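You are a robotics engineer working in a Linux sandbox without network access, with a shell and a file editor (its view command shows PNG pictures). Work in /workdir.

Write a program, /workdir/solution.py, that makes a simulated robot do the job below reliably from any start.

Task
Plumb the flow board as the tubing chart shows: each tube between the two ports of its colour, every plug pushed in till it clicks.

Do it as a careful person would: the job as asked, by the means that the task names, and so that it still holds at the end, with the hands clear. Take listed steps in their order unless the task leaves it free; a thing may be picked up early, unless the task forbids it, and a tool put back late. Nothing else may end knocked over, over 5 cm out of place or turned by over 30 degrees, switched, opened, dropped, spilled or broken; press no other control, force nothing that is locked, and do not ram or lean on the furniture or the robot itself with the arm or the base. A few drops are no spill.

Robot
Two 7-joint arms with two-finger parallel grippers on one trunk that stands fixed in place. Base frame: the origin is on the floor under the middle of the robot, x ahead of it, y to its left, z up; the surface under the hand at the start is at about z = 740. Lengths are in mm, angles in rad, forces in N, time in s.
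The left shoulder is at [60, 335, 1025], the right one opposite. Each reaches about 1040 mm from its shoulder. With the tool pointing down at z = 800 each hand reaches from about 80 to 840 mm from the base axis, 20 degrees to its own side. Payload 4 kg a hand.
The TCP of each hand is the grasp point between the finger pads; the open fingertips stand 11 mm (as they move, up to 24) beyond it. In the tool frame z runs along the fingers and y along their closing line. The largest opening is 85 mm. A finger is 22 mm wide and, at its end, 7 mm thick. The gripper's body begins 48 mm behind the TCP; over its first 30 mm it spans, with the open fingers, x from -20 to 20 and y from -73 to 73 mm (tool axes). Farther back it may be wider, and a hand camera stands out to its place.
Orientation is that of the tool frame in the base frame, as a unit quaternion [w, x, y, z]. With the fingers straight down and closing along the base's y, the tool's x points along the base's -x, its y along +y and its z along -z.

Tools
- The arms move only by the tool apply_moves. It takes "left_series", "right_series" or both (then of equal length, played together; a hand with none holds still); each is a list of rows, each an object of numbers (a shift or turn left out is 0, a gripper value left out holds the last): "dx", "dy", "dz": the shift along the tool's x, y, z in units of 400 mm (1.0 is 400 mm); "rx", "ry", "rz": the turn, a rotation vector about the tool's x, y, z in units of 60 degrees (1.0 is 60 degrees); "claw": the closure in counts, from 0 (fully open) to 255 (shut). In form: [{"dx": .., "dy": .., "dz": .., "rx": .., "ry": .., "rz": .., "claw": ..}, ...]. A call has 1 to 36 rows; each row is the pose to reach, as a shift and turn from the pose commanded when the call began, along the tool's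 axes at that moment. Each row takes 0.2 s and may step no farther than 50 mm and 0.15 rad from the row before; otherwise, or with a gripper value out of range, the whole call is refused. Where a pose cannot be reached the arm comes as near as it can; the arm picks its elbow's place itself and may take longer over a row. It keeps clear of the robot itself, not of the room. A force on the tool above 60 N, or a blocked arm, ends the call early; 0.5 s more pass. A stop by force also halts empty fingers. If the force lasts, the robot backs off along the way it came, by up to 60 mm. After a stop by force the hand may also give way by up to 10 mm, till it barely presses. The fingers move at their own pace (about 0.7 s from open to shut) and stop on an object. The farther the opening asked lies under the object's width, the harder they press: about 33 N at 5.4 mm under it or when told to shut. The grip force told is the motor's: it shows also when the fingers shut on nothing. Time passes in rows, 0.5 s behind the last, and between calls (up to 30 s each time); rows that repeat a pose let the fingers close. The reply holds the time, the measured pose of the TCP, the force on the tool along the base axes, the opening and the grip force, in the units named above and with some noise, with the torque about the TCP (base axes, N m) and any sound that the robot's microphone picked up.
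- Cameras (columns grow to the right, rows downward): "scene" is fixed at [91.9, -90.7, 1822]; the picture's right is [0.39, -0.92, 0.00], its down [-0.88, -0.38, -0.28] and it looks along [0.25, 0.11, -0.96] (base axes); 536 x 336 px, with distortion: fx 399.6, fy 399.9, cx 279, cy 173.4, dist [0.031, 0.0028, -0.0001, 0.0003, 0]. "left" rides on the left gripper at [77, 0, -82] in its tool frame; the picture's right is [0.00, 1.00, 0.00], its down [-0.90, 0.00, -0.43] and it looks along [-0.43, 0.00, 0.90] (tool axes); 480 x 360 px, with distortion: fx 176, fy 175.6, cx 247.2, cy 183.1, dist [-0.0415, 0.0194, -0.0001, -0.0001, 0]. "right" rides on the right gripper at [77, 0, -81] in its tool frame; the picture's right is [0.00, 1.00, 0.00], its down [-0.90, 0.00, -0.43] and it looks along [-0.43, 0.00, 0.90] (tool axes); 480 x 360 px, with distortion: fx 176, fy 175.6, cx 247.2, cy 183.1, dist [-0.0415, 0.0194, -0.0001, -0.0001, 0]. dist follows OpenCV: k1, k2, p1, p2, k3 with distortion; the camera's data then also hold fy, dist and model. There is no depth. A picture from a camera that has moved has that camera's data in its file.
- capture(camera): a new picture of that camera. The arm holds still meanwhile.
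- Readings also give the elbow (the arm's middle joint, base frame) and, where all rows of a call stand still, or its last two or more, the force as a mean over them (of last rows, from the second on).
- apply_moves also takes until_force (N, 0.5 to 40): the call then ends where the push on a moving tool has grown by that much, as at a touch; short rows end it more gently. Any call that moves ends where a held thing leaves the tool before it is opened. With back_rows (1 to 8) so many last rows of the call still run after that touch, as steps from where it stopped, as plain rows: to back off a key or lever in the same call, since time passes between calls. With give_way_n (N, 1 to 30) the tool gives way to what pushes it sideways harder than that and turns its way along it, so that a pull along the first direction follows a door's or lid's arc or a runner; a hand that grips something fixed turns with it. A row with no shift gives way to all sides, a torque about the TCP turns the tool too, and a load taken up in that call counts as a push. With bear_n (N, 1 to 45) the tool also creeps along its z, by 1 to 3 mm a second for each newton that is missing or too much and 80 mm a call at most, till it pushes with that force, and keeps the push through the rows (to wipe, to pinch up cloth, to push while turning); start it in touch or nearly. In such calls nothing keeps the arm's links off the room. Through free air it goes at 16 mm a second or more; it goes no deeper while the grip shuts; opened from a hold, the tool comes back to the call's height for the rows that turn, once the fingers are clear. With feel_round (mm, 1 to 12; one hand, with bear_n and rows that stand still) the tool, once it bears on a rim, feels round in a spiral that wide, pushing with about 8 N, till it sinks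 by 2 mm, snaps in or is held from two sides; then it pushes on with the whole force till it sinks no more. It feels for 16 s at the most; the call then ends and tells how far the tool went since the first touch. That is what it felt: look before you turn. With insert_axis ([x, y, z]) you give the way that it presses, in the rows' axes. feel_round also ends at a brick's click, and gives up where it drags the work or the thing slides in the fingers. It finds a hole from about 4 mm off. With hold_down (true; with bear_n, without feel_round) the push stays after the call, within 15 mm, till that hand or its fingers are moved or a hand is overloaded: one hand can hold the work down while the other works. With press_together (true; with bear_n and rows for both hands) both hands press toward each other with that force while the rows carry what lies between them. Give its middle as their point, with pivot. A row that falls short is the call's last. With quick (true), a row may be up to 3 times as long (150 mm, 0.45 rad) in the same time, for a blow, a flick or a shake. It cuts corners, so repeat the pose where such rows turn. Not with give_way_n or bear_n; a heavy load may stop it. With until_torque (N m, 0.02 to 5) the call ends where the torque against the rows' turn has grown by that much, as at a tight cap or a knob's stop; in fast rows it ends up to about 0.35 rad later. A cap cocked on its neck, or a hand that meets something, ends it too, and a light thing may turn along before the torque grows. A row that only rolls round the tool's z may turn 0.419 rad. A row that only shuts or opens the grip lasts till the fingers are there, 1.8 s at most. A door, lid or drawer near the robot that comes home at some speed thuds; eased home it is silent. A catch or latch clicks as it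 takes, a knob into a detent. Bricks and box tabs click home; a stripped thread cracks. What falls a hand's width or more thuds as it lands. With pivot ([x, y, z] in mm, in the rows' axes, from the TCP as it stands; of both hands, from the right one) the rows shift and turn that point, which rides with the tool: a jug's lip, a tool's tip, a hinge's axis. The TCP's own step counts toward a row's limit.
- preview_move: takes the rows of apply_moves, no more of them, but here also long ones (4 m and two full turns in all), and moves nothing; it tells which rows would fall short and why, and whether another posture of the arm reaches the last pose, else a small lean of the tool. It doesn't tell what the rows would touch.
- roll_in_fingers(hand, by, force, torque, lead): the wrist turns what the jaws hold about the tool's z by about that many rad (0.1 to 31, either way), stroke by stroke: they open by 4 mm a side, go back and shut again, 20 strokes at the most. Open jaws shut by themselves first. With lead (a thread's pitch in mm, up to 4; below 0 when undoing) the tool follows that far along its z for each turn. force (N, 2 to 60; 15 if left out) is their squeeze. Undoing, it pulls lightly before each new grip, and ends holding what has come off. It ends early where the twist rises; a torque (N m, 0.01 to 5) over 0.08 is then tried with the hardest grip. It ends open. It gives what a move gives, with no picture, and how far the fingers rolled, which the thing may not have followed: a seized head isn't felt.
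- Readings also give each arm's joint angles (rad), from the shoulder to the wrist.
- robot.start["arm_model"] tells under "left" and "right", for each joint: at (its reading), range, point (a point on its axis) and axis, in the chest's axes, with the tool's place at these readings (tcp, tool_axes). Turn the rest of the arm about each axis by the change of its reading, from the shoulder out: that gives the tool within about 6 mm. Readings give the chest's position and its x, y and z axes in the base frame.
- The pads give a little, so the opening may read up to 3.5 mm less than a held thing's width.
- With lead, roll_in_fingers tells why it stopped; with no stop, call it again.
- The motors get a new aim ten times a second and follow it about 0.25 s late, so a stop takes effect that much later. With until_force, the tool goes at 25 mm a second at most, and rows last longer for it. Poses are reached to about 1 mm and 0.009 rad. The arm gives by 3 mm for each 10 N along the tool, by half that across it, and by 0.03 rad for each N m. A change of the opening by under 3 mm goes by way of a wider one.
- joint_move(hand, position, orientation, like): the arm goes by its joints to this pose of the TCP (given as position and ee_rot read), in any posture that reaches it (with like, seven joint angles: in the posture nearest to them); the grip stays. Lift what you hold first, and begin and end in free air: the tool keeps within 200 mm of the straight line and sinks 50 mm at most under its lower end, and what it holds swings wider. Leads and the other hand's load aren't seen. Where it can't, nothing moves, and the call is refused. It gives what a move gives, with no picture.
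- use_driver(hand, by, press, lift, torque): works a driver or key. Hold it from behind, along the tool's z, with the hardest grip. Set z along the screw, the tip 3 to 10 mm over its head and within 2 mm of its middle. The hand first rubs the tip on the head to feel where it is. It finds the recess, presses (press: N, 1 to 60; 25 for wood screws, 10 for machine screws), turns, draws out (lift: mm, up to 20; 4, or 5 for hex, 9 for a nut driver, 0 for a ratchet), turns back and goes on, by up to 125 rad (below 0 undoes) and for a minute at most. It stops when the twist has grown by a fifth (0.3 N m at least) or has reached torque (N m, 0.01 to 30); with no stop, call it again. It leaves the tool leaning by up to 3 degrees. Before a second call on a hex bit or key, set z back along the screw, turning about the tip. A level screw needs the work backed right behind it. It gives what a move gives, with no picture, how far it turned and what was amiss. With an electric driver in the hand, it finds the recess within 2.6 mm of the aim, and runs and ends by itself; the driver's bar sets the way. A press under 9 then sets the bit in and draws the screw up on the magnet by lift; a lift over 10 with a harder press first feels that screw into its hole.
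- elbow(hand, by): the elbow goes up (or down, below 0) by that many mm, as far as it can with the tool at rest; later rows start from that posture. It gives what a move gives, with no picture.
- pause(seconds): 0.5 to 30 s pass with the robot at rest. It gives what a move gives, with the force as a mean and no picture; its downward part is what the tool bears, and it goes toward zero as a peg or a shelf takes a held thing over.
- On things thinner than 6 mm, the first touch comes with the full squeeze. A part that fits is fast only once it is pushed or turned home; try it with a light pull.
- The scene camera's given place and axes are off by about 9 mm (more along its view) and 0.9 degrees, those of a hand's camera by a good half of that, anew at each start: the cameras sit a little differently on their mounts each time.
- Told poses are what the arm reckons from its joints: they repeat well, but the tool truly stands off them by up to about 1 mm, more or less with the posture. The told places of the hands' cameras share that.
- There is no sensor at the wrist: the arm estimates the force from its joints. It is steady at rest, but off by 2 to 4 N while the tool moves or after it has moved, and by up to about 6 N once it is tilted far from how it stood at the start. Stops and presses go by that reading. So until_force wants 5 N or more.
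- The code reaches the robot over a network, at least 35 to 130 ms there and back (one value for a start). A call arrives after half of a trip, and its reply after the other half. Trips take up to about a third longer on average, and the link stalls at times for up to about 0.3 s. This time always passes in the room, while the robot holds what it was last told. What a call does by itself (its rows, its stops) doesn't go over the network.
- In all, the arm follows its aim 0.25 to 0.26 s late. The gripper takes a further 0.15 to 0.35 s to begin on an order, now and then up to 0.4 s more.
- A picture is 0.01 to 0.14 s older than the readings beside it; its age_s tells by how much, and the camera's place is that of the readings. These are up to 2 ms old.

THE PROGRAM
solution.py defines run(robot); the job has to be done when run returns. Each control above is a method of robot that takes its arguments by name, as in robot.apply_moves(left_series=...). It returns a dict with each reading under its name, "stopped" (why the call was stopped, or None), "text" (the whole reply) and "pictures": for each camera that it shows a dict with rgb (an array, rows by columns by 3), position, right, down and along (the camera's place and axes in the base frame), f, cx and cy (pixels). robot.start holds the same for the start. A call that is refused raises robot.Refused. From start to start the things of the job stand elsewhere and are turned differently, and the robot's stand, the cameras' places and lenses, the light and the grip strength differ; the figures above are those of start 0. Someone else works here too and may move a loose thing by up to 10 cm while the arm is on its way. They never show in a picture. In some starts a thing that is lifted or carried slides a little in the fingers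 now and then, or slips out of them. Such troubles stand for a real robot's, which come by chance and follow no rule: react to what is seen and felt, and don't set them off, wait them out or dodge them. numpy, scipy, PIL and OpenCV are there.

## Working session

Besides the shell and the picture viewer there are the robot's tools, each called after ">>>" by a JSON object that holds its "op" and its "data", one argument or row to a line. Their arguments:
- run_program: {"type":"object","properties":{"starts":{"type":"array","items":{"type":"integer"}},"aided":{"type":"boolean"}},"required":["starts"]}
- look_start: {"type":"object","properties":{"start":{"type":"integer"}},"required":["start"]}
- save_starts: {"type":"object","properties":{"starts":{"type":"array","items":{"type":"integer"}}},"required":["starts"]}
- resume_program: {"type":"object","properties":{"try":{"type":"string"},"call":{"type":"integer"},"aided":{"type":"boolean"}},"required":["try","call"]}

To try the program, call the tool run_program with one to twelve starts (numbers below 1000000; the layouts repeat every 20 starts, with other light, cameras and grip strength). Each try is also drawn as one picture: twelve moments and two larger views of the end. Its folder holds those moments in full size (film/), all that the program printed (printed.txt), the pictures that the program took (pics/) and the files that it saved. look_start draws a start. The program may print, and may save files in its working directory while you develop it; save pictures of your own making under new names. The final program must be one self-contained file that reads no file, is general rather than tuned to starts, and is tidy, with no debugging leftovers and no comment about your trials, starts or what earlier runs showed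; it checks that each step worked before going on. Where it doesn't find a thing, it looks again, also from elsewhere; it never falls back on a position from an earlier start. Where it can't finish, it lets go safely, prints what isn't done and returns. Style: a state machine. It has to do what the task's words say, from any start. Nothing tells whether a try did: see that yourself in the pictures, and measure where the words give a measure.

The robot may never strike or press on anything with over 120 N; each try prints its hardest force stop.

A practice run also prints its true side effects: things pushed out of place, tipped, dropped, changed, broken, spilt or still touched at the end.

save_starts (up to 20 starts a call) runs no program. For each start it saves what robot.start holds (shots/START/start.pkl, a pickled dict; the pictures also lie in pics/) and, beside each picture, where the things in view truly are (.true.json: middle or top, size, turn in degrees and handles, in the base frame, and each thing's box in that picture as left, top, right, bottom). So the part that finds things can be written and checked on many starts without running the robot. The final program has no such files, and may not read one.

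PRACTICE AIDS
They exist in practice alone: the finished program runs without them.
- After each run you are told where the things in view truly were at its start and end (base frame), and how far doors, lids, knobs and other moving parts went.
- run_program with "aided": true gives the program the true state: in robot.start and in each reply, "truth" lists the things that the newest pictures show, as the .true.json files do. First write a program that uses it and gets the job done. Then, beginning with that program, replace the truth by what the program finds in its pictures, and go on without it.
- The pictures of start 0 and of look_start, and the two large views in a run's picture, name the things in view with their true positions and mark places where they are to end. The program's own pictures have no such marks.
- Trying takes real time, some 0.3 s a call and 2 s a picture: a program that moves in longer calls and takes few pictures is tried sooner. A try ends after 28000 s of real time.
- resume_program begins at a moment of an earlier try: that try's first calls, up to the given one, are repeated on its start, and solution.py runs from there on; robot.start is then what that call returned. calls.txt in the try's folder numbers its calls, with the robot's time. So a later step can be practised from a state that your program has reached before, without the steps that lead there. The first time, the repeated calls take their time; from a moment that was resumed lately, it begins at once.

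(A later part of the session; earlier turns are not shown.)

```bash
cd /workdir && ls && cat mk.py && cat src/a_model.py
```

```text
dev
lg.sh
mk.py
mont.py
pics
runs
shots
solution.py
src
src_v1
start0
t.py
t2.py
tr.py
v
"""mk.py final | dev [stop-expr] [run call]"""
import sys,re,pickle,base64
src=''.join(open(f'/workdir/src/{n}.py').read() for n in('a_model','b_vision','c_robot','d_job'))
if sys.argv[1]=='final':
    src=re.sub(r'(?m)^ *say\(.*\n','',src)
else:
    stop=sys.argv[2] if len(sys.argv)>2 else 'False'; res=None
    if len(sys.argv)>3: res=base64.b64encode(pickle.dumps(pickle.load(open(sys.argv[3]+'/snaps.pkl','rb'))[int(sys.argv[4])])).decode()
    src+=open('/workdir/dev/log.py').read()+f'_RESUME={res!r}\n_STOP=lambda job,state: {stop}\n'
compile(src,'solution.py','exec'); open('/workdir/solution.py','w').write(src)
"""Plumb the flow board as its tubing chart shows.

The program finds the board, calibrates both hand cameras on its ports and reads the chart.
For each tube, one hand lifts a plug so that the other plug hangs tip down, where the second
hand takes it. The hands change places, and the first takes its plug anew in the same way.
Then both plugs are pushed into their ports. Lengths are in mm, angles in degrees.
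"""
import itertools
from collections import Counter
from dataclasses import dataclass
from enum import Enum, auto

import cv2
import numpy as np
from scipy.ndimage import maximum_filter
from scipy.optimize import least_squares
from scipy.spatial.transform import Rotation

# ---------------------------------------------------------------- the things of the job

TABLE_Z = 740.0
COLOURS = ("red", "yellow", "green", "blue", "black")

# Board frame: u to the right along the long side, v away from the robot, z up from the table.
PLATE_HALF = (175.0, 98.0)
PLATE_TOP = 17.0
PORT_TOP = 45.0
PORTS = {
    "pump": (-140, 30), "injector 1": (-77, -33), "injector 2": (-77, 13),
    "injector 3": (-31, 13), "injector 4": (-31, -33), "column in": (20, 60),
    "column out": (145, 60), "cell in": (85, -15), "cell out": (130, -15), "waste": (40, -68),
}
RINGED_PORTS = [name for name in PORTS if not name.startswith("column")]
RING_RADIUS, HOLE_RADIUS = 9.0, 3.0
# Middle, half size, corner radius, height, colour on the board, colour on the chart.
BLOCKS = [
    ((-140, 45), (22.5, 42.5), 0, 45, (55, 115, 120), (95, 155, 145)),
    ((-54, -10), (50, 50), 50, 45, (75, 75, 85), (150, 150, 150)),
    ((82, 60), (48, 7), 0, 39, (125, 85, 170), (130, 130, 130)),
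    ((20, 60), (15, 15), 0, 45, (225, 195, 150), (170, 140, 95)),
    ((145, 60), (15, 15), 0, 45, (225, 195, 150), (170, 140, 95)),
    ((108, -22), (41, 25), 0, 45, (95, 98, 112), (140, 140, 145)),
    ((40, -68), (18, 18), 0, 45, (230, 125, 45), (195, 125, 65)),
]
PLATE_RGB, PAPER_RGB = (165, 162, 162), (190, 182, 165)

# The chart is a leaning sheet with an enlarged drawing of the board.
CHART_HALF_WIDTH, CHART_LENGTH, CHART_DEPTH, CHART_LEAN = 210.0, 300.0, 195.0, 62.0
CHART_SCALE, CHART_MIDDLE = 1.1, 167.0

# Parts of a plug: from and to along its axis (0 is its middle, the tip is ahead), and radius.
NECK, BODY, TIP = (-20.0, -14.0, 3.5), (-14.0, 10.0, 7.0), (10.0, 20.0, 2.5)
TUBE_RADIUS = 1.6

UP = np.array([0.0, 0.0, 1.0])
AHEAD = np.array([1.0, 0.0, 0.0])
LEFT = np.array([0.0, 1.0, 0.0])


# ---------------------------------------------------------------- geometry

def unit(vectors):
    return vectors / (np.linalg.norm(vectors, axis=-1, keepdims=True) + 1e-12)


def level(heading):
    """The level unit vector with this heading."""
    angle = np.radians(heading)
    return np.stack([np.cos(angle), np.sin(angle), 0 * angle], axis=-1)


def heading_of(vector):
    return np.degrees(np.arctan2(vector[1], vector[0]))


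def wrapped(angle):
    return (angle + 180) % 360 - 180


def turn(axis, angle):
    return Rotation.from_rotvec(np.radians(angle) * axis).as_matrix()


def tool_axes(heading, lean=0.0):
    """Fingers down, the camera on the side of `heading`, the wrist leaning to that side."""
    return turn(UP, heading) @ turn(LEFT, lean) @ np.diag([1.0, -1.0, -1.0])


def lattice(*ranges):
    return np.stack(np.meshgrid(*ranges, indexing="ij"), axis=-1).reshape(-1, len(ranges))


def climb(score, start, spread, rounds=10, count=300):
    """Maximise a vectorised score near `start` by the cross-entropy method."""
    random = np.random.default_rng(0)
    best = middle = np.array(start, float)
    spread = np.array(spread, float)
    for _ in range(rounds):
        tries = np.vstack([best, middle + spread * random.standard_normal((count, len(best)))])
        scores = score(tries)
        elite = tries[np.argsort(-scores)[:count // 12]]
        best, middle = elite[0], elite.mean(axis=0)
        spread = 0.3 * spread + 0.7 * elite.std(axis=0)
    return best, scores.max()


class Frame:
    """The place of a thing that stands on the table."""

    def __init__(self, x, y, z, yaw):
        self.origin = np.array([x, y, z], float)
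        self.yaw = yaw
        self.axes = turn(UP, yaw)

    def to_base(self, points):
        return self.origin + np.asarray(points, float) @ self.axes.T

    def to_local(self, points):
        return (points - self.origin) @ self.axes


@dataclass
class Plug:
    middle: np.ndarray
    axis: np.ndarray
    score: float = 0.0

    @property
    def tip(self):
        return self.middle + TIP[1] * self.axis

    def distance(self, place):
        return np.linalg.norm(self.middle - place)


def port_place(board, name):
    return board.to_base([*PORTS[name], PORT_TOP])


def seated_plug(board, name):
    return Plug(port_place(board, name) + BODY[1] * UP, -UP)


def outline_gap(points, middle, half, radius=0.0):
    """Distance of points from a rounded rectangle, negative inside."""
    over = np.abs(points[..., :2] - middle) - half + radius
    return np.linalg.norm(np.maximum(over, 0), axis=-1) + np.minimum(over.max(axis=-1), 0) - radius


def board_height(local, margin=0.0, plugged=()):
    """Height of the board, with plugs in these ports, over the table at points of its own frame."""
    height = PLATE_TOP * (outline_gap(local, (0, 0), PLATE_HALF) < margin)
    for middle, half, radius, top, _, _ in BLOCKS:
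        height = np.maximum(height, top * (outline_gap(local, middle, half, radius) < margin))
    for name in plugged:
        on_plug = outline_gap(local, PORTS[name], BODY[2], BODY[2]) < margin
        height = np.maximum(height, (PORT_TOP + BODY[1] - NECK[0]) * on_plug)
    return height


def chart_height(local, margin):
    """Height of the chart over the table at points of its frame, whose origin is at its foot."""
    lean = np.radians(CHART_LEAN)
    rise = np.clip((local[..., 1] + margin) * np.tan(lean), 0, CHART_LENGTH * np.sin(lean) + margin)
    half = (CHART_HALF_WIDTH, CHART_DEPTH / 2)
    return rise * (outline_gap(local, (0, CHART_DEPTH / 2), half) < margin)


def on_chart(uv):
    """Where points of the board are drawn, in the chart's frame."""
    lean = np.radians(CHART_LEAN)
    rise = CHART_MIDDLE + CHART_SCALE * uv[..., 1]
    return np.stack([CHART_SCALE * uv[..., 0], rise * np.cos(lean), rise * np.sin(lean)], axis=-1)


def finger_end(width):
    """How far the fingertips stand beyond the TCP at this opening."""
    return np.interp(width, (0, 14, 35, 60, 85), (24.2, 24.0, 23.0, 18.8, 11.0))


def finger_boxes(width):
    """Boxes around both fingers and their links, as (low, high) for tool x, y and z."""
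    end, half = finger_end(width), width / 2
    boxes = [((-11, 11), (half - 0.5, half + 10), (end - 38, end)),
             ((-14, 14), (half + 2, half + 26), (end - 56, end - 36)),
             ((-14, 14), (half + 8, min(half + 44, 73)), (end - 64, end - 44)),
             ((-20, 20), (0, 73), (-80, -46))]
    return boxes + [(x, (-y[1], -y[0]), z) for x, y, z in boxes]


def hand_points(width):
    """Points all over the hand, its camera and its wrist, in the tool frame."""
    bulk = [((-50, 45), (-45, 45), (-360, -80)), ((45, 98), (-25, 25), (-125, -78)),
            ((45, 85), (-50, 50), (-200, -140))]
    return np.vstack([lattice(*(np.linspace(*span, 5) for span in box))
                      for box in finger_boxes(width) + bulk])
```

```bash
cd /workdir && cat src/b_vision.py
```

```text
# ---------------------------------------------------------------- pictures

GAMMA = 1.6


def ramp(values, low, high):
    return np.clip((values - low) / (high - low), 0, 1)


def likeness(rgb, colour, ground):
    """How much pixels look like a tube colour or like a plug's tan tip, from 0 to 1.

    Black is what is darker than the ground, which is given as a brightness.
    """
    hue, saturation, value = np.moveaxis(cv2.cvtColor(rgb, cv2.COLOR_RGB2HSV), -1, 0)
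    if colour == "black":
        return ramp(np.log((ground + 8) / (value + 8)), 0.2, 0.7) * ramp(saturation, 0.55, 0.35)
    middle, width, pale, full = {
        "red": (0, 14, 0.3, 0.55), "yellow": (49, 9, 0.42, 0.65), "green": (125, 27, 0.2, 0.42),
        "blue": (222, 20, 0.28, 0.52), "tan": (34, 16, 0.12, 0.3)}[colour]
    away = np.abs(wrapped(hue - middle))
    return ramp(away, width + 10, width) * ramp(saturation, pale, full) * ramp(value, 12, 28)


class Camera:
    """The camera of a picture; `mount` is its shift and turn (rad) from its told place."""

    def __init__(self, picture, mount=np.zeros(6)):
        axes = np.column_stack([picture[key] for key in ("right", "down", "along")])
        self.picture = picture
        self.position = picture["position"] + axes @ mount[:3]
        self.axes = axes @ Rotation.from_rotvec(mount[3:]).as_matrix()
        self.focal = picture["f"]

    def project(self, points):
        picture = self.picture
        local = (points - self.position) @ self.axes
        depth = np.maximum(local[..., 2], 1.0)
        x, y = np.clip(local[..., 0] / depth, -3, 3), np.clip(local[..., 1] / depth, -3, 3)
        k1, k2, p1, p2, k3 = picture.get("dist", np.zeros(5))
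        r2 = x * x + y * y
        radial = 1 + r2 * (k1 + r2 * (k2 + r2 * k3))
        column = x * radial + 2 * p1 * x * y + p2 * (r2 + 2 * x * x)
        row = y * radial + 2 * p2 * x * y + p1 * (r2 + 2 * y * y)
        return np.stack([column * self.focal + picture["cx"],
                         row * picture.get("fy", self.focal) + picture["cy"]], axis=-1)


class View(Camera):
    """A picture that is looked up by points in the room. `hand` is (TCP, tool axes, opening)."""

    def __init__(self, picture, mount=np.zeros(6), gains=np.ones(3), hand=None):
        super().__init__(picture, mount)
        self.rgb = (picture["rgb"] * gains).astype(np.float32)
        self.free = np.ones(self.rgb.shape[:2], np.float32)
        if hand is not None:
            self._hide_fingers(*hand)
        self._layers = {}

    def _hide_fingers(self, position, axes, width):
        corners = [self.project(position + lattice(*box) @ axes.T) for box in finger_boxes(width)]
        for pad, *links in (corners[:4], corners[4:]):
            for outline in (pad, np.vstack(links[:2]), links[2]):
                cv2.fillConvexPoly(self.free, cv2.convexHull(np.rint(outline).astype(np.int32)), 0)

    def sample(self, image, points):
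        """The image's values at points in the room, 0 outside the picture."""
        return self.read(image, self.project(points))

    @staticmethod
    def read(image, pixels, method=cv2.INTER_LINEAR):
        flat = pixels.reshape(-1, 2).astype(np.float32)
        block = np.resize(flat, (len(flat) // 1024 + 1, 1024, 2))
        values = cv2.remap(image, block, None, method).reshape(-1, *image.shape[2:])
        return values[:len(flat)].reshape(pixels.shape[:-1] + image.shape[2:])

    def layers(self, colour, distance):
        """Likeness to the colour, likeness to a plug's tip, and visibility, for plugs this far away."""
        width = 2 * BODY[2] * self.focal / max(distance, 100)
        size = 7 + 6 * int(width / 4)
        if (colour, size) not in self._layers:
            smooth = cv2.GaussianBlur(self.rgb, (0, 0), 0.6)
            ground = cv2.morphologyEx(smooth.max(axis=2), cv2.MORPH_CLOSE,
                                      cv2.getStructuringElement(cv2.MORPH_ELLIPSE, (size, size)))
            maps = [likeness(smooth, name, ground) * self.free for name in (colour, "tan")]
            self._layers[colour, size] = np.dstack(maps + [self.free]).astype(np.float32)
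        return self._layers[colour, size]

    def shows(self, colour, points):
        """The layers' values at points in the room."""
        distance = np.linalg.norm(points.reshape(-1, 3)[::20] - self.position, axis=1).min()
        return self.sample(self.layers(colour, distance), points)


# ---------------------------------------------------------------- board and chart

def shades(rgb):
    """Brightness and two colour contrasts, on a log scale."""
    mix = np.array([[0.33, 1.2, 0.5], [0.33, -1.2, 0.5], [0.33, 0.0, -1.0]], np.float32)
    return np.log(np.asarray(rgb, np.float32) + 15) @ mix


def pattern(chart):
    """Points on the board, or on its drawing, with their shades."""
    uv = lattice(np.arange(-168.0, 169, 12), np.arange(-92.0, 93, 11))
    uv = uv[np.linalg.norm(uv[:, None] - np.array(list(PORTS.values())), axis=2).min(axis=1) > 10]
    rgb = np.tile(PAPER_RGB if chart else PLATE_RGB, (len(uv), 1))
    for middle, half, radius, _, real, drawn in BLOCKS:
        rgb[outline_gap(uv, middle, half, radius) < 0] = drawn if chart else real
    if chart:
        return on_chart(uv), shades(rgb)
    height = board_height(uv)
    unshaded = height == board_height(uv, margin=8)
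    return np.column_stack([uv, height])[unshaded], shades(rgb)[unshaded]


def find_pattern(views, chart, guesses):
    """The frame, near one of the guesses (x, y, yaw), in which the pattern fits the views best."""
    points, wanted = pattern(chart)
    images = [np.dstack([shades(cv2.GaussianBlur(v.rgb, (0, 0), 1.5)), v.free]) for v in views]

    def score(places, stride=1):
        local, model = points[::stride], wanted[::stride]
        world = (places[:, None, :3] + local[:, :1] * level(places[:, 3:])
                 + local[:, 1:2] * level(places[:, 3:] + 90) + local[:, 2:] * UP)
        total, weight = 0.0, 0.0
        for view, image in zip(views, images):
            seen = view.sample(image, world)
            free = seen[..., 3:] > 0.99
            count = free.sum(axis=1, keepdims=True) + 1e-6
            a, b = ((x - (x * free).sum(axis=1, keepdims=True) / count) * free
                    for x in (seen[..., :3], model))
            norm = np.sqrt((a * a).sum(axis=(1, 2)) * (b * b).sum(axis=(1, 2))) + 1e-6
            share = (count.ravel() / len(local)) ** 2
            total, weight = total + share * (a * b).sum(axis=(1, 2)) / norm, weight + share
        return total / np.maximum(weight, 0.7)

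    places = np.insert(np.asarray(guesses, float), 2, TABLE_Z, axis=1)
    rough = np.concatenate([score(part, 3) for part in np.array_split(places, len(places) // 1500 + 1)])
    fits = [climb(score, place, (10, 10, 6, 4), 8, 100) for place in places[np.argsort(-rough)[:4]]]
    best, quality = max(fits, key=lambda fit: fit[1])
    return Frame(*best), quality


def peak(scores):
    """Row and column of an array's maximum, to a fraction of a cell; None on its rim."""
    row, column = np.unravel_index(scores.argmax(), scores.shape)
    if not (0 < row < scores.shape[0] - 1 and 0 < column < scores.shape[1] - 1):
        return None
    lines = (scores[row - 1:row + 2, column], scores[row, column - 1:column + 2])
    return np.array([row, column]) + [(a - c) / (2 * (a - 2 * b + c) - 1e-9) for a, b, c in lines]


def find_rings(view, board, reach=6.0, cell=0.4):
    """The pixels at the middles of the port rings that the view shows whole."""
    steps = cell * np.arange(-round((11.6 + reach) / cell), round((11.6 + reach) / cell) + 1)
    patch = lattice(steps, steps, [0.0]).reshape(len(steps), len(steps), 3)
    rim = round(reach / cell)
    radius = np.linalg.norm(patch, axis=2)[rim:-rim, rim:-rim]
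    ring = ((radius < RING_RADIUS) - 0.6 * (radius < HOLE_RADIUS)).astype(np.float32)
    ring = cv2.GaussianBlur(ring, (0, 0), 2)
    found = {}
    for name in RINGED_PORTS:
        middle = port_place(board, name)
        if view.sample(view.free, middle + patch[rim:-rim, rim:-rim]).min() < 1:
            continue
        grey = view.sample(view.rgb, middle + patch).mean(axis=2)
        scores = cv2.matchTemplate(grey, ring, cv2.TM_CCOEFF_NORMED)
        best = peak(scores)
        if best is not None and scores.max() > 0.8:
            found[name] = view.project(middle + np.append((best - rim) * cell, 0))
    return found


def calibrate(sightings, board):
    """Fit the board's frame and a camera's mount to (picture, rings) pairs; also the error in px."""
    def misses(x):
        frame, parts = Frame(*x[:4]), []
        for (picture, rings), wobble in zip(sightings, x[10:].reshape(-1, 6)):
            places = np.array([port_place(frame, name) for name in rings])
            parts.append(Camera(picture, x[4:10] + wobble).project(places) - list(rings.values()))
        return np.concatenate(parts).ravel()

    leeway = np.array([1e3, 1e3, 3, 1e3] + [10] * 3 + [0.015] * 3
                      + ([0.3] * 3 + [0.0007] * 3) * len(sightings))
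    start = np.zeros(len(leeway))
    start[:4] = *board.origin[:2], TABLE_Z, board.yaw
    fit = start
    for loss in ("linear", "soft_l1"):
        fit = least_squares(lambda x: np.append(misses(x) / 0.15, (x - start) / leeway), fit,
                            loss=loss, f_scale=2.0, x_scale="jac").x
    return Frame(*fit[:4]), fit[4:10], np.median(np.abs(misses(fit)))


def plate_colour(view, board):
    """The colour in which the view shows the board's grey plate."""
    points, _ = pattern(chart=False)
    places = board.to_base(points[points[:, 2] == PLATE_TOP])
    return np.median(view.sample(view.rgb, places)[view.sample(view.free, places) == 1], axis=0)


def read_chart(view, chart):
    """The two ports of each colour, or None where the view doesn't show that beyond doubt."""
    spot = lattice([-3.0, 0, 3], [-3.0, 0, 3])
    paper = view.sample(view.rgb, chart.to_base(pattern(chart=True)[0]))
    white = np.percentile(paper, 70, axis=0).astype(np.float32)
    routes = {colour: [] for colour in COLOURS}
    for name, uv in PORTS.items():
        places = chart.to_base(on_chart(uv + spot))
        rgb = view.sample(view.rgb, places[None]) * 200 / white
        votes = {colour: np.median(likeness(rgb, colour, 130)) for colour in COLOURS}
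        colour = max(votes, key=votes.get)
        if votes[colour] < 0.3 or view.sample(view.free, places).min() < 1:
            return None
        routes[colour].append(name)
    return routes if all(len(names) == 2 for names in routes.values()) else None


# ---------------------------------------------------------------- plugs

def outline_points(camera, middles, axes, marks):
    """Points on the outlines of plugs as a camera sees them.

    A mark is (along the axis, sideways, bulge of an end face, shift along the axis's image).
    """
    ray = unit(middles - camera.position)
    side = unit(np.cross(axes, ray))
    forward = np.cross(ray, side)
    along, sideways, bulge, shift = (marks[:, k, None] for k in range(4))
    centres = middles[:, None] + along * axes[:, None]
    slant = ((centres - camera.position) * axes[:, None]).sum(axis=2, keepdims=True)
    rim = np.cross(axes, side)[:, None] * np.sign(slant)
    return centres + sideways * side[:, None] + bulge * rim + shift * forward[:, None]


# How far the middle and the axis of a plug may be from a guess.
LYING, FREE = (2, 2, 0.2, 0.15, 0.15, 0.004), (2.5, 2.5, 2.5, 0.12, 0.12, 0.12)
SHIFTED = (5, 5, 2, 0.008, 0.008, 0.008)
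PLUG_ZONES = {
    "body": np.vstack([lattice([-11, -5, 1, 7], [-5, 0, 5], [0], [0]),
                       lattice([BODY[0]], [-3, 3], [-6], [2]), lattice([BODY[1]], [-4.5, 4.5], [5], [-2])]),
    "left": lattice([-11, -5, 1, 7], [-9.5], [0], [0]),
    "right": lattice([-11, -5, 1, 7], [9.5], [0], [0]),
    "front": lattice([BODY[1]], [-6, 6], [4], [3]),
    "back": lattice([BODY[0]], [-6.5, 6.5], [-3], [-3.5]),
    "neck": lattice([-16, -19, -24], [0], [0], [0]),
    "tip": lattice([15, 18], [0], [0], [0]),
}


def plug_scores(view, colour, middles, axes):
    """How well plugs at these places explain the view: 1 at best, near 0 for nothing there."""
    marks = np.vstack(list(PLUG_ZONES.values()))
    seen = view.shows(colour, outline_points(view, middles, axes, marks))
    ends = np.cumsum([len(zone) for zone in PLUG_ZONES.values()])[:-1]
    body, left, right, front, back, neck, tip = (z.mean(axis=1) for z in np.split(seen, ends, axis=1))
    around = np.array([z[:, 0] + 0.4 * (1 - z[:, 2]) for z in (left, right, front, back)])
    ground = 0.6 * around.mean(axis=0) + 0.4 * around.max(axis=0)
    ends_match = 0.15 * (neck[:, 0] - tip[:, 0]) + 0.15 * tip[:, 1] * body[:, 0]
    return 0.7 * (body[:, 0] - ground) + ends_match


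def edge_marks():
    """Marks on a plug's outline, and the same marks 1 mm farther out."""
    sides = [(s, BODY[2]) for s in np.arange(-12.0, 9, 2)] + [(s, TIP[2]) for s in (14, 15.5, 17, 18)]
    sides += [(s, NECK[2]) for s in (-18.5, -17)] + [(s, TUBE_RADIUS) for s in (-23, -25)]
    marks = [((s, sign * r, 0, 0), (0, sign, 0, 0)) for s, r in sides for sign in (-1, 1)]
    for s, radius, offsets in ((BODY[0], BODY[2], (5.2,)), (BODY[1], BODY[2], (4, 5.2)),
                               (TIP[1], TIP[2] - 0.5, (0.6,))):
        for offset, sign in itertools.product(offsets, (-1, 1)):
            bulge = np.sign(s) * np.sqrt(radius ** 2 - offset ** 2)
            marks.append(((s, sign * offset, bulge, 0), (0, 0, 0, np.sign(s))))
    inner, outward = np.array(marks).transpose(1, 0, 2)
    return inner, inner + outward


def find_edges(view, plug, reach):
    """Pixels on the edges next to a plug's outline, their normals and their weights."""
    inner, outer = (view.project(outline_points(view, plug.middle[None], plug.axis[None], marks)[0])
                    for marks in edge_marks())
    normals = unit(outer - inner)
    steps = np.arange(-4, 4.01, 0.125)
    lines = inner[:, None] + steps[:, None] * normals[:, None]
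    light = np.abs(view.read(view.rgb ** GAMMA, lines, cv2.INTER_CUBIC))
    grain = 3.2 * (light.mean(axis=(1, 2))[:, None] + 1) ** 0.7
    slope = np.linalg.norm(light[:, 12:] - light[:, :-12], axis=2) / grain
    steps = steps[6:-6]
    crests = slope * (slope == maximum_filter(slope, size=(1, 7)))
    best = (crests * np.exp(-0.5 * (steps / reach) ** 2)).argmax(axis=1)
    weights = ramp(slope[np.arange(len(best)), best], 0.3, 2.0) * (np.abs(steps[best]) < steps[-1])
    weights *= view.read(view.free, lines).min(axis=1)
    return inner + steps[best, None] * normals, normals, weights


def sharpen_plug(views, plug, leeway):
    """Fit a plug's outline to the edges in the views; its score is the share of edges that fit."""
    marks, _ = edge_marks()
    start = fit = np.append(plug.middle, plug.axis)

    def misses(x):
        outlines = (v.project(outline_points(v, x[None, :3], unit(x[None, 3:]), marks)[0]) for v in views)
        return np.concatenate([((outline - pixels) * normals).sum(axis=1)
                               for outline, (pixels, normals, _) in zip(outlines, edges)])

    for reach in (2.0, 1.3, 1.0):
        edges = [find_edges(view, Plug(fit[:3], unit(fit[3:])), reach) for view in views]
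        weights = np.concatenate([edge[2] for edge in edges])
        fit = least_squares(lambda x: np.append(misses(x) * weights, 0.2 * (x - start) / leeway),
                            fit, loss="cauchy", f_scale=0.4 * reach).x
    return Plug(fit[:3], unit(fit[3:]), np.mean((np.abs(misses(fit)) < 0.8) & (weights > 0.2)))


def fit_plug(views, colour, guess, leeway):
    """The plug near a guess that fits the views' colours and edges best.

    `leeway` tells how far its middle and its axis may be from the guess.
    """
    def score(x):
        size = np.linalg.norm(x[:, 3:], axis=1)
        scores = [plug_scores(view, colour, x[:, :3], unit(x[:, 3:])) for view in views]
        return np.mean(scores, axis=0) - 0.1 * (size - 1) ** 2

    best, by_colour = climb(score, np.append(guess.middle, guess.axis), leeway)
    starts = (Plug(best[:3], unit(best[3:])), Plug(best[:3], guess.axis))
    plug = max((sharpen_plug(views, start, leeway) for start in starts), key=lambda plug: plug.score)
    return Plug(plug.middle, plug.axis, np.sqrt(max(by_colour, 0)) * plug.score ** 2)


def distinct(plugs):
    """The plugs, best first, without those that lie on a better one."""
    kept = []
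    for plug in sorted(plugs, key=lambda plug: -plug.score):
        if all(np.linalg.norm(plug.middle - better.middle) > 17 for better in kept):
            kept.append(plug)
    return kept


def search_plugs(views, colour, places, axes, leeway, count):
    """The best few plugs that lie apart, starting from all pairs of these places and axes."""
    shown = np.min([view.shows(colour, places)[:, 0] for view in views], axis=0)
    places = places[shown > 0.2]
    if not len(places):
        return []
    scores = np.array([np.mean([plug_scores(view, colour, places, np.tile(axis, (len(places), 1)))
                                for view in views], axis=0) for axis in axes])
    plugs = []
    while len(plugs) < count and scores.max() > 0.1:
        axis, place = np.unravel_index(scores.argmax(), scores.shape)
        plugs.append(fit_plug(views, colour, Plug(places[place], axes[axis]), leeway))
        scores[:, np.linalg.norm(places - places[place], axis=1) < 20] = 0
    return distinct(plugs)


def find_lying(view, colour, board, chart):
    """Plugs of a colour that seem to lie flat on the table or on the board."""
    local = lattice(np.arange(-620.0, 720, 4), np.arange(-140.0, 420, 4), [0.0])
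    local[:, 2] = board_height(local, margin=3) + BODY[2]
    places = board.to_base(local)
    for share in (0.0, 0.15, 0.3, 0.5):
        sight = chart.to_local(places + share * (view.position - places))
        places = places[np.maximum(sight[:, 2], 0) >= chart_height(sight, margin=0)]
    axes = level(np.arange(0.0, 360, 20))
    return search_plugs([view], colour, places, axes, LYING, count=10)


def crowding(view, plug):
    """From 0 to 1, how surely a tube lies where the fingers would come down beside a plug."""
    spots = lattice(np.arange(-16.0, 13, 1.5), np.r_[-26:-11:1.5, 12:27:1.5], [-5.0])
    places = plug.middle + spots @ turn(UP, heading_of(plug.axis)).T
    return max(np.percentile(view.shows(colour, places)[:, 0], 97) for colour in COLOURS)


def stirred(before, after, colour):
    """Whether something of this colour has moved between two pictures from one place."""
    change = cv2.blur((after.layers(colour, 170) - before.layers(colour, 170))[..., 0], (2, 5))
    say("stirred", np.sum(np.abs(change) > 0.45))
    return np.sum(np.abs(change) > 0.45) > 12


def find_hanging(views, colour, near):
    """The plug that hangs tip down somewhere near a place, or None."""
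    span = np.arange(-70.0, 71, 3.5)
    places = near + lattice(span, span, np.arange(-50.0, 61, 3.5))
    axes = unit(lattice(*[[-0.9, -0.35, 0, 0.35, 0.9]] * 2, [-1.0]))
    plugs = search_plugs(views, colour, places, axes, FREE, count=3)
    return plugs[0] if plugs else None
```

```bash
cd /workdir && cat src/c_robot.py && cat dev/log.py && cat lg.sh
```

```text
# ---------------------------------------------------------------- the robot

OPEN, SHUT = 85.0, 0.0
PAD_CORNER = np.array([11.0, 0.0, 24.0])
ROW_SHIFT, ROW_TURN, ROWS_PER_CALL = 42.0, 7.5, 22
SWING_ROWS = 5  # a hanging tube's period; moves that are smoothed over it don't set it swinging
SHOULDER = np.array([60.0, 335.0, 1025.0])
WRIST, WRIST_REACH = 310.0, (290.0, 640.0)
ELBOW_UP = [0.0, 0.3, 0.0, 1.5, 0.0, 1.35, 0.0]


class Setback(Exception):
    """A step didn't work out."""


def pose(place, heading, lean=0.0, point=(0, 0, 0)):
    """The pose (TCP, heading, lean) that brings a point of the tool frame to `place`."""
    return np.array([*(place - tool_axes(heading, lean) @ point), heading, lean])


def shifted(goal, shift):
    return goal + np.append(shift, (0, 0))


class Hand:
    """One arm's readings, its camera's calibration and what it holds."""

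    def __init__(self, name, side):
        self.name, self.side = name, side
        self.heading = 0.0
        self.mount, self.gains = np.zeros(6), np.ones(3)
        self.board = None  # the board's frame as this arm reckons it
        self.plug = None  # the held plug, in the tool frame
        self.ready = False  # whether that plug is held so that it can be pushed in

    def read(self, reply):
        if f"{self.name}_position" not in reply:
            return
        self.position, self.force = (np.array(reply[f"{self.name}_{key}"]) for key in ("position", "force"))
        self.axes = Rotation.from_quat(np.roll(reply[f"{self.name}_ee_rot"], -1)).as_matrix()
        self.width, self.joints = reply[f"{self.name}_width"], reply[f"{self.name}_joint angles"]
        self.heading += wrapped(heading_of(self.axes[:, 1]) + 90 - self.heading)
        self.lean = np.degrees(np.arctan2(-self.axes[2, 0], -self.axes[2, 2]))
        if not self.on_plug:
            self.plug, self.ready = None, False

    @property
    def pose(self):
        return pose(self.position, self.heading, self.lean)

    @property
    def on_plug(self):
        return -3.5 < self.width - 2 * BODY[2] < 1.5

    @property
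    def tip(self):
        return self.position + self.axes @ self.plug.tip

    @property
    def slant(self):
        """The lean at which the held plug points straight down."""
        return np.degrees(np.arctan2(self.plug.axis[0], self.plug.axis[2]))

    def hold(self, plug):
        """Note that the hand has this plug; the pads centre it and turn it into their plane."""
        flat = np.array([1, 0, 1])
        self.plug = Plug((plug.middle - self.position) @ self.axes * flat, unit(plug.axis @ self.axes * flat))
        self.ready = 15 < self.slant < 55 and (PAD_CORNER - self.plug.middle) @ self.plug.axis < BODY[1]

    def eased(self, goal):
        """A pose, shifted so that the wrist is neither too near the shoulder nor too far from it."""
        wrist = goal[:3] - WRIST * tool_axes(*goal[3:])[:, 2] - SHOULDER * (1, self.side, 1)
        out = np.linalg.norm(wrist[:2])
        limits = np.sqrt(np.maximum(np.square(WRIST_REACH) - wrist[2] ** 2, 0))
        return shifted(goal, (np.clip(out, *limits) - out) * level(heading_of(wrist)))

    def row(self, goal, width):
        """The row of apply_moves that leads from here to a pose."""
        shift = (goal[:3] - self.position) @ self.axes / 400
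        twist = Rotation.from_matrix(self.axes.T @ tool_axes(*goal[3:])).as_rotvec(degrees=True) / 60
        row = dict(zip(("dx", "dy", "dz", "rx", "ry", "rz"), map(float, (*shift, *twist))))
        return row if width is None else {**row, "claw": claw(width)}


def claw(width):
    return round(255 * (1 - width / OPEN))


class Rig:
    """The robot's controls, in poses of the base frame."""

    def __init__(self, robot):
        self.robot = robot
        self.hands = (Hand("left", 1), Hand("right", -1))
        self.heard = ""
        for hand in self.hands:
            hand.read(robot.start)

    def other(self, hand):
        return self.hands[hand is self.hands[0]]

    def call(self, control, **arguments):
        try:
            reply = getattr(self.robot, control)(**arguments)
        except self.robot.Refused as refusal:
            raise Setback(f"{control} was refused: {refusal}") from refusal
        self.heard += f" {reply.get('heard') or ''}".rstrip()
        for hand in self.hands:
            hand.read(reply)
        return reply

    def look(self, hand):
        picture = self.call("capture", camera=hand.name)["pictures"][hand.name]
        return View(picture, hand.mount, hand.gains, (hand.position, hand.axes, hand.width))

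    def move(self, *legs, widths=None, step=ROW_SHIFT, hold=0, touching=False, **options):
        """Go through the legs, each {hand: pose}; unless `touching`, the hands have to arrive."""
        rows = [{hand: hand.pose for leg in legs for hand in leg}]
        holders = [hand for hand in rows[0] if hand.plug]
        for leg in legs:
            start = rows[-1]
            ways = {hand: leg.get(hand, start[hand]) - start[hand] for hand in start}
            count = 1 + int(max(max(np.linalg.norm(way[:3]) / step, np.linalg.norm(way[3:]) / ROW_TURN)
                                for way in ways.values()))
            rows += [{hand: start[hand] + ways[hand] * (k + 1) / count for hand in start} for k in range(count)]
        if holders and not touching:
            padded = rows[:1] * (SWING_ROWS - 1) + rows + rows[-1:] * (SWING_ROWS - 1)
            rows = [{hand: np.mean([row[hand] for row in padded[k:k + SWING_ROWS]], axis=0) for hand in rows[0]}
                    for k in range(len(rows) + SWING_ROWS - 1)]
        rows = rows[1:] + rows[-1:] * hold
        for first in range(0, len(rows), ROWS_PER_CALL):
            part = rows[first:first + ROWS_PER_CALL]
            series = {f"{hand.name}_series": [hand.row(row[hand], (widths or {}).get(hand)) for row in part]
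                      for hand in part[0]}
            reply = self.call("apply_moves", **series, **options)
            for hand, goal in part[-1].items():
                if hand in holders and not hand.plug:
                    raise Setback(f"the plug slipped out of the {hand.name} hand")
                if not touching and (reply["stopped"] or np.abs(hand.pose - goal).max() > 8):
                    raise Setback(f"the {hand.name} hand didn't arrive: {reply['stopped'] or 'out of reach'}")

    def nudge(self, hand, shift, **options):
        """Shift the hand's aim, whether or not the hand can follow."""
        self.move({hand: shifted(hand.pose, shift)}, touching=True, **options)

    def grip(self, hand, width):
        self.call("apply_moves", **{f"{hand.name}_series": [{"claw": claw(width)}]})

    def take(self, hand, plug):
        self.grip(hand, SHUT)
        if not hand.on_plug:
            raise Setback(f"the {hand.name} hand shut to {hand.width} mm, not on a plug")
        hand.hold(plug)

    def reaches(self, hand, *goals):
        """Whether the arm can go through these poses."""
        way = np.vstack([np.linspace(a, b, 5)[1:] for a, b in itertools.pairwise((hand.pose, *goals))])
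        series = {f"{hand.name}_series": [hand.row(row, None) for row in way]}
        return "fall short" not in self.call("preview_move", **series)["text"]

    def straighten(self, hand, place):
        """Bring the hand to a place by its joints, so that the elbow is up and the wrist unwound."""
        quaternion = np.roll(Rotation.from_matrix(tool_axes(0)).as_quat(), 1)
        self.call("joint_move", hand=hand.name, position=place.tolist(),
                  orientation=quaternion.tolist(), like=ELBOW_UP)
        hand.heading = wrapped(hand.heading)


# ---- dev logging
import pickle as _pk, time as _tm
_LOG=open('log.txt','w'); _T0=_tm.time(); _ST={}; _N=[0]; _CAPS={}
def say(*a):
    with np.printoptions(precision=2,suppress=True,linewidth=200): print('   #',*a,file=_LOG,flush=True)
_call=Rig.call
def _logged(self,control,**kw):
    if not _ST: _ST.update({k:v for k,v in self.robot.start.items() if k!='pictures'})
    _N[0]+=1
    try: rep=_call(self,control,**kw)
    except Setback as e:
        print(_N[0],'REFUSED',e,file=_LOG,flush=True); raise
    _ST.update({k:v for k,v in rep.items() if k!='pictures'})
    head='%d t%.1f r%.0f %s'%(_N[0],_ST['time'],_tm.time()-_T0,control.replace('apply_',''))
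    if control=='capture':
        c=kw['camera']; pic=rep['pictures'][c]; h=[x for x in self.hands if x.name==c]
        name='c%03d_%s'%(_N[0],c)
        d=dict(pic={k:v for k,v in pic.items() if k!='rgb'},png=cv2.imencode('.png',pic['rgb'][...,::-1])[1],state={k:v for k,v in _ST.items() if k!='arm_model'})
        if h: d.update(mount=h[0].mount,gains=h[0].gains,board=h[0].board and (*h[0].board.origin,h[0].board.yaw),plug=h[0].plug and (h[0].plug.middle,h[0].plug.axis))
        j=_JOB[0]; d.update(colour=getattr(j,'colour',None),chart=j.chart and (*j.chart.origin,j.chart.yaw),step=_JOB[1])
        _pk.dump(d,open(name+'.pkl','wb')); print(head,name,file=_LOG,flush=True)
    else:
        hs=[h for h in self.hands if h.name+'_series' in kw or kw.get('hand')==h.name]
        extra=[x for x in rep['text'].split('\n') if not x.startswith(('left_','right_','chest','time','left joints','right joints'))]
        opts={k:v for k,v in kw.items() if k in('until_force','bear_n','feel_round','seconds')}
        print(head,*['| %s %s h%.0f l%.0f F%s w%.1f g%.0f q%s'%(h.name[0].upper(),h.position.tolist(),h.heading,h.lean,np.round(h.force).astype(int).tolist(),h.width,_ST[h.name+'_grasp_force'],np.round(_ST[h.name+'_joint angles'],1).tolist()) for h in hs],opts or '',extra or '',file=_LOG,flush=True)
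    return rep
Rig.call=_logged
_JOB=[None,None]
def _snap(job):
    def fr(f): return f and (*f.origin,f.yaw)
    def enc(v):
        if isinstance(v,Frame): return ('F',fr(v))
        if isinstance(v,Plug): return ('P',(v.middle,v.axis,v.score))
        if isinstance(v,Hand): return ('H',v.name)
        if isinstance(v,list): return ('L',[enc(x) for x in v])
        return ('V',v)
    return dict(job={k:enc(v) for k,v in vars(job).items() if k not in('rig','hands')},hands=[{k:enc(v) for k,v in vars(h).items()} for h in job.rig.hands])
def _restore(job,snap):
    def dec(e):
        t,v=e
        return Frame(*v) if t=='F' else Plug(*v) if t=='P' else job.rig.hands[v=='right'] if t=='H' else [dec(x) for x in v] if t=='L' else v
    for k,e in snap['job'].items(): setattr(job,k,dec(e))
    for h,d in zip(job.rig.hands,snap['hands']):
        for k,e in d.items(): setattr(h,k,dec(e))
_SNAPS={}
_step=Job.step
def _lstep(self,state):
    _JOB[:]=self,state.name
    if _RESUME and not _SNAPS:
        import base64
        snap=_pk.loads(base64.b64decode(_RESUME)); _restore(self,snap); state=State[snap['state']]; _N[0]=snap['n']; _JOB[1]=state.name
    _SNAPS[_N[0]]=dict(_snap(self),state=state.name,n=_N[0]); _pk.dump(_SNAPS,open('snaps.pkl','wb'))
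    print('==',state.name,getattr(self,'colour',None),'after call',_N[0],file=_LOG,flush=True)
    if _STOP(self,state): return State.DONE
    return _step(self,state)
Job.step=_lstep
_print=print
def print(*a,**k):
    if 'file' not in k: _print('!!',*a,file=_LOG,flush=True)
    _print(*a,**k)
#!/bin/bash
# lg.sh runno pattern width
for r in /workdir/runs/$1_*; do echo "--- $r $(grep -E '^[0-9]+ t' $r/log.txt | tail -1 | cut -d' ' -f1-3)"; grep -E "$2" $r/log.txt | sed -e 's/array(//g; s/np.float64(//g; s/np.float32(//g; s/Plug(middle=//g; s/  */ /g; s/\(\.[0-9][0-9]\)[0-9]*/\1/g' | cut -c1-${3:-200}; done
```

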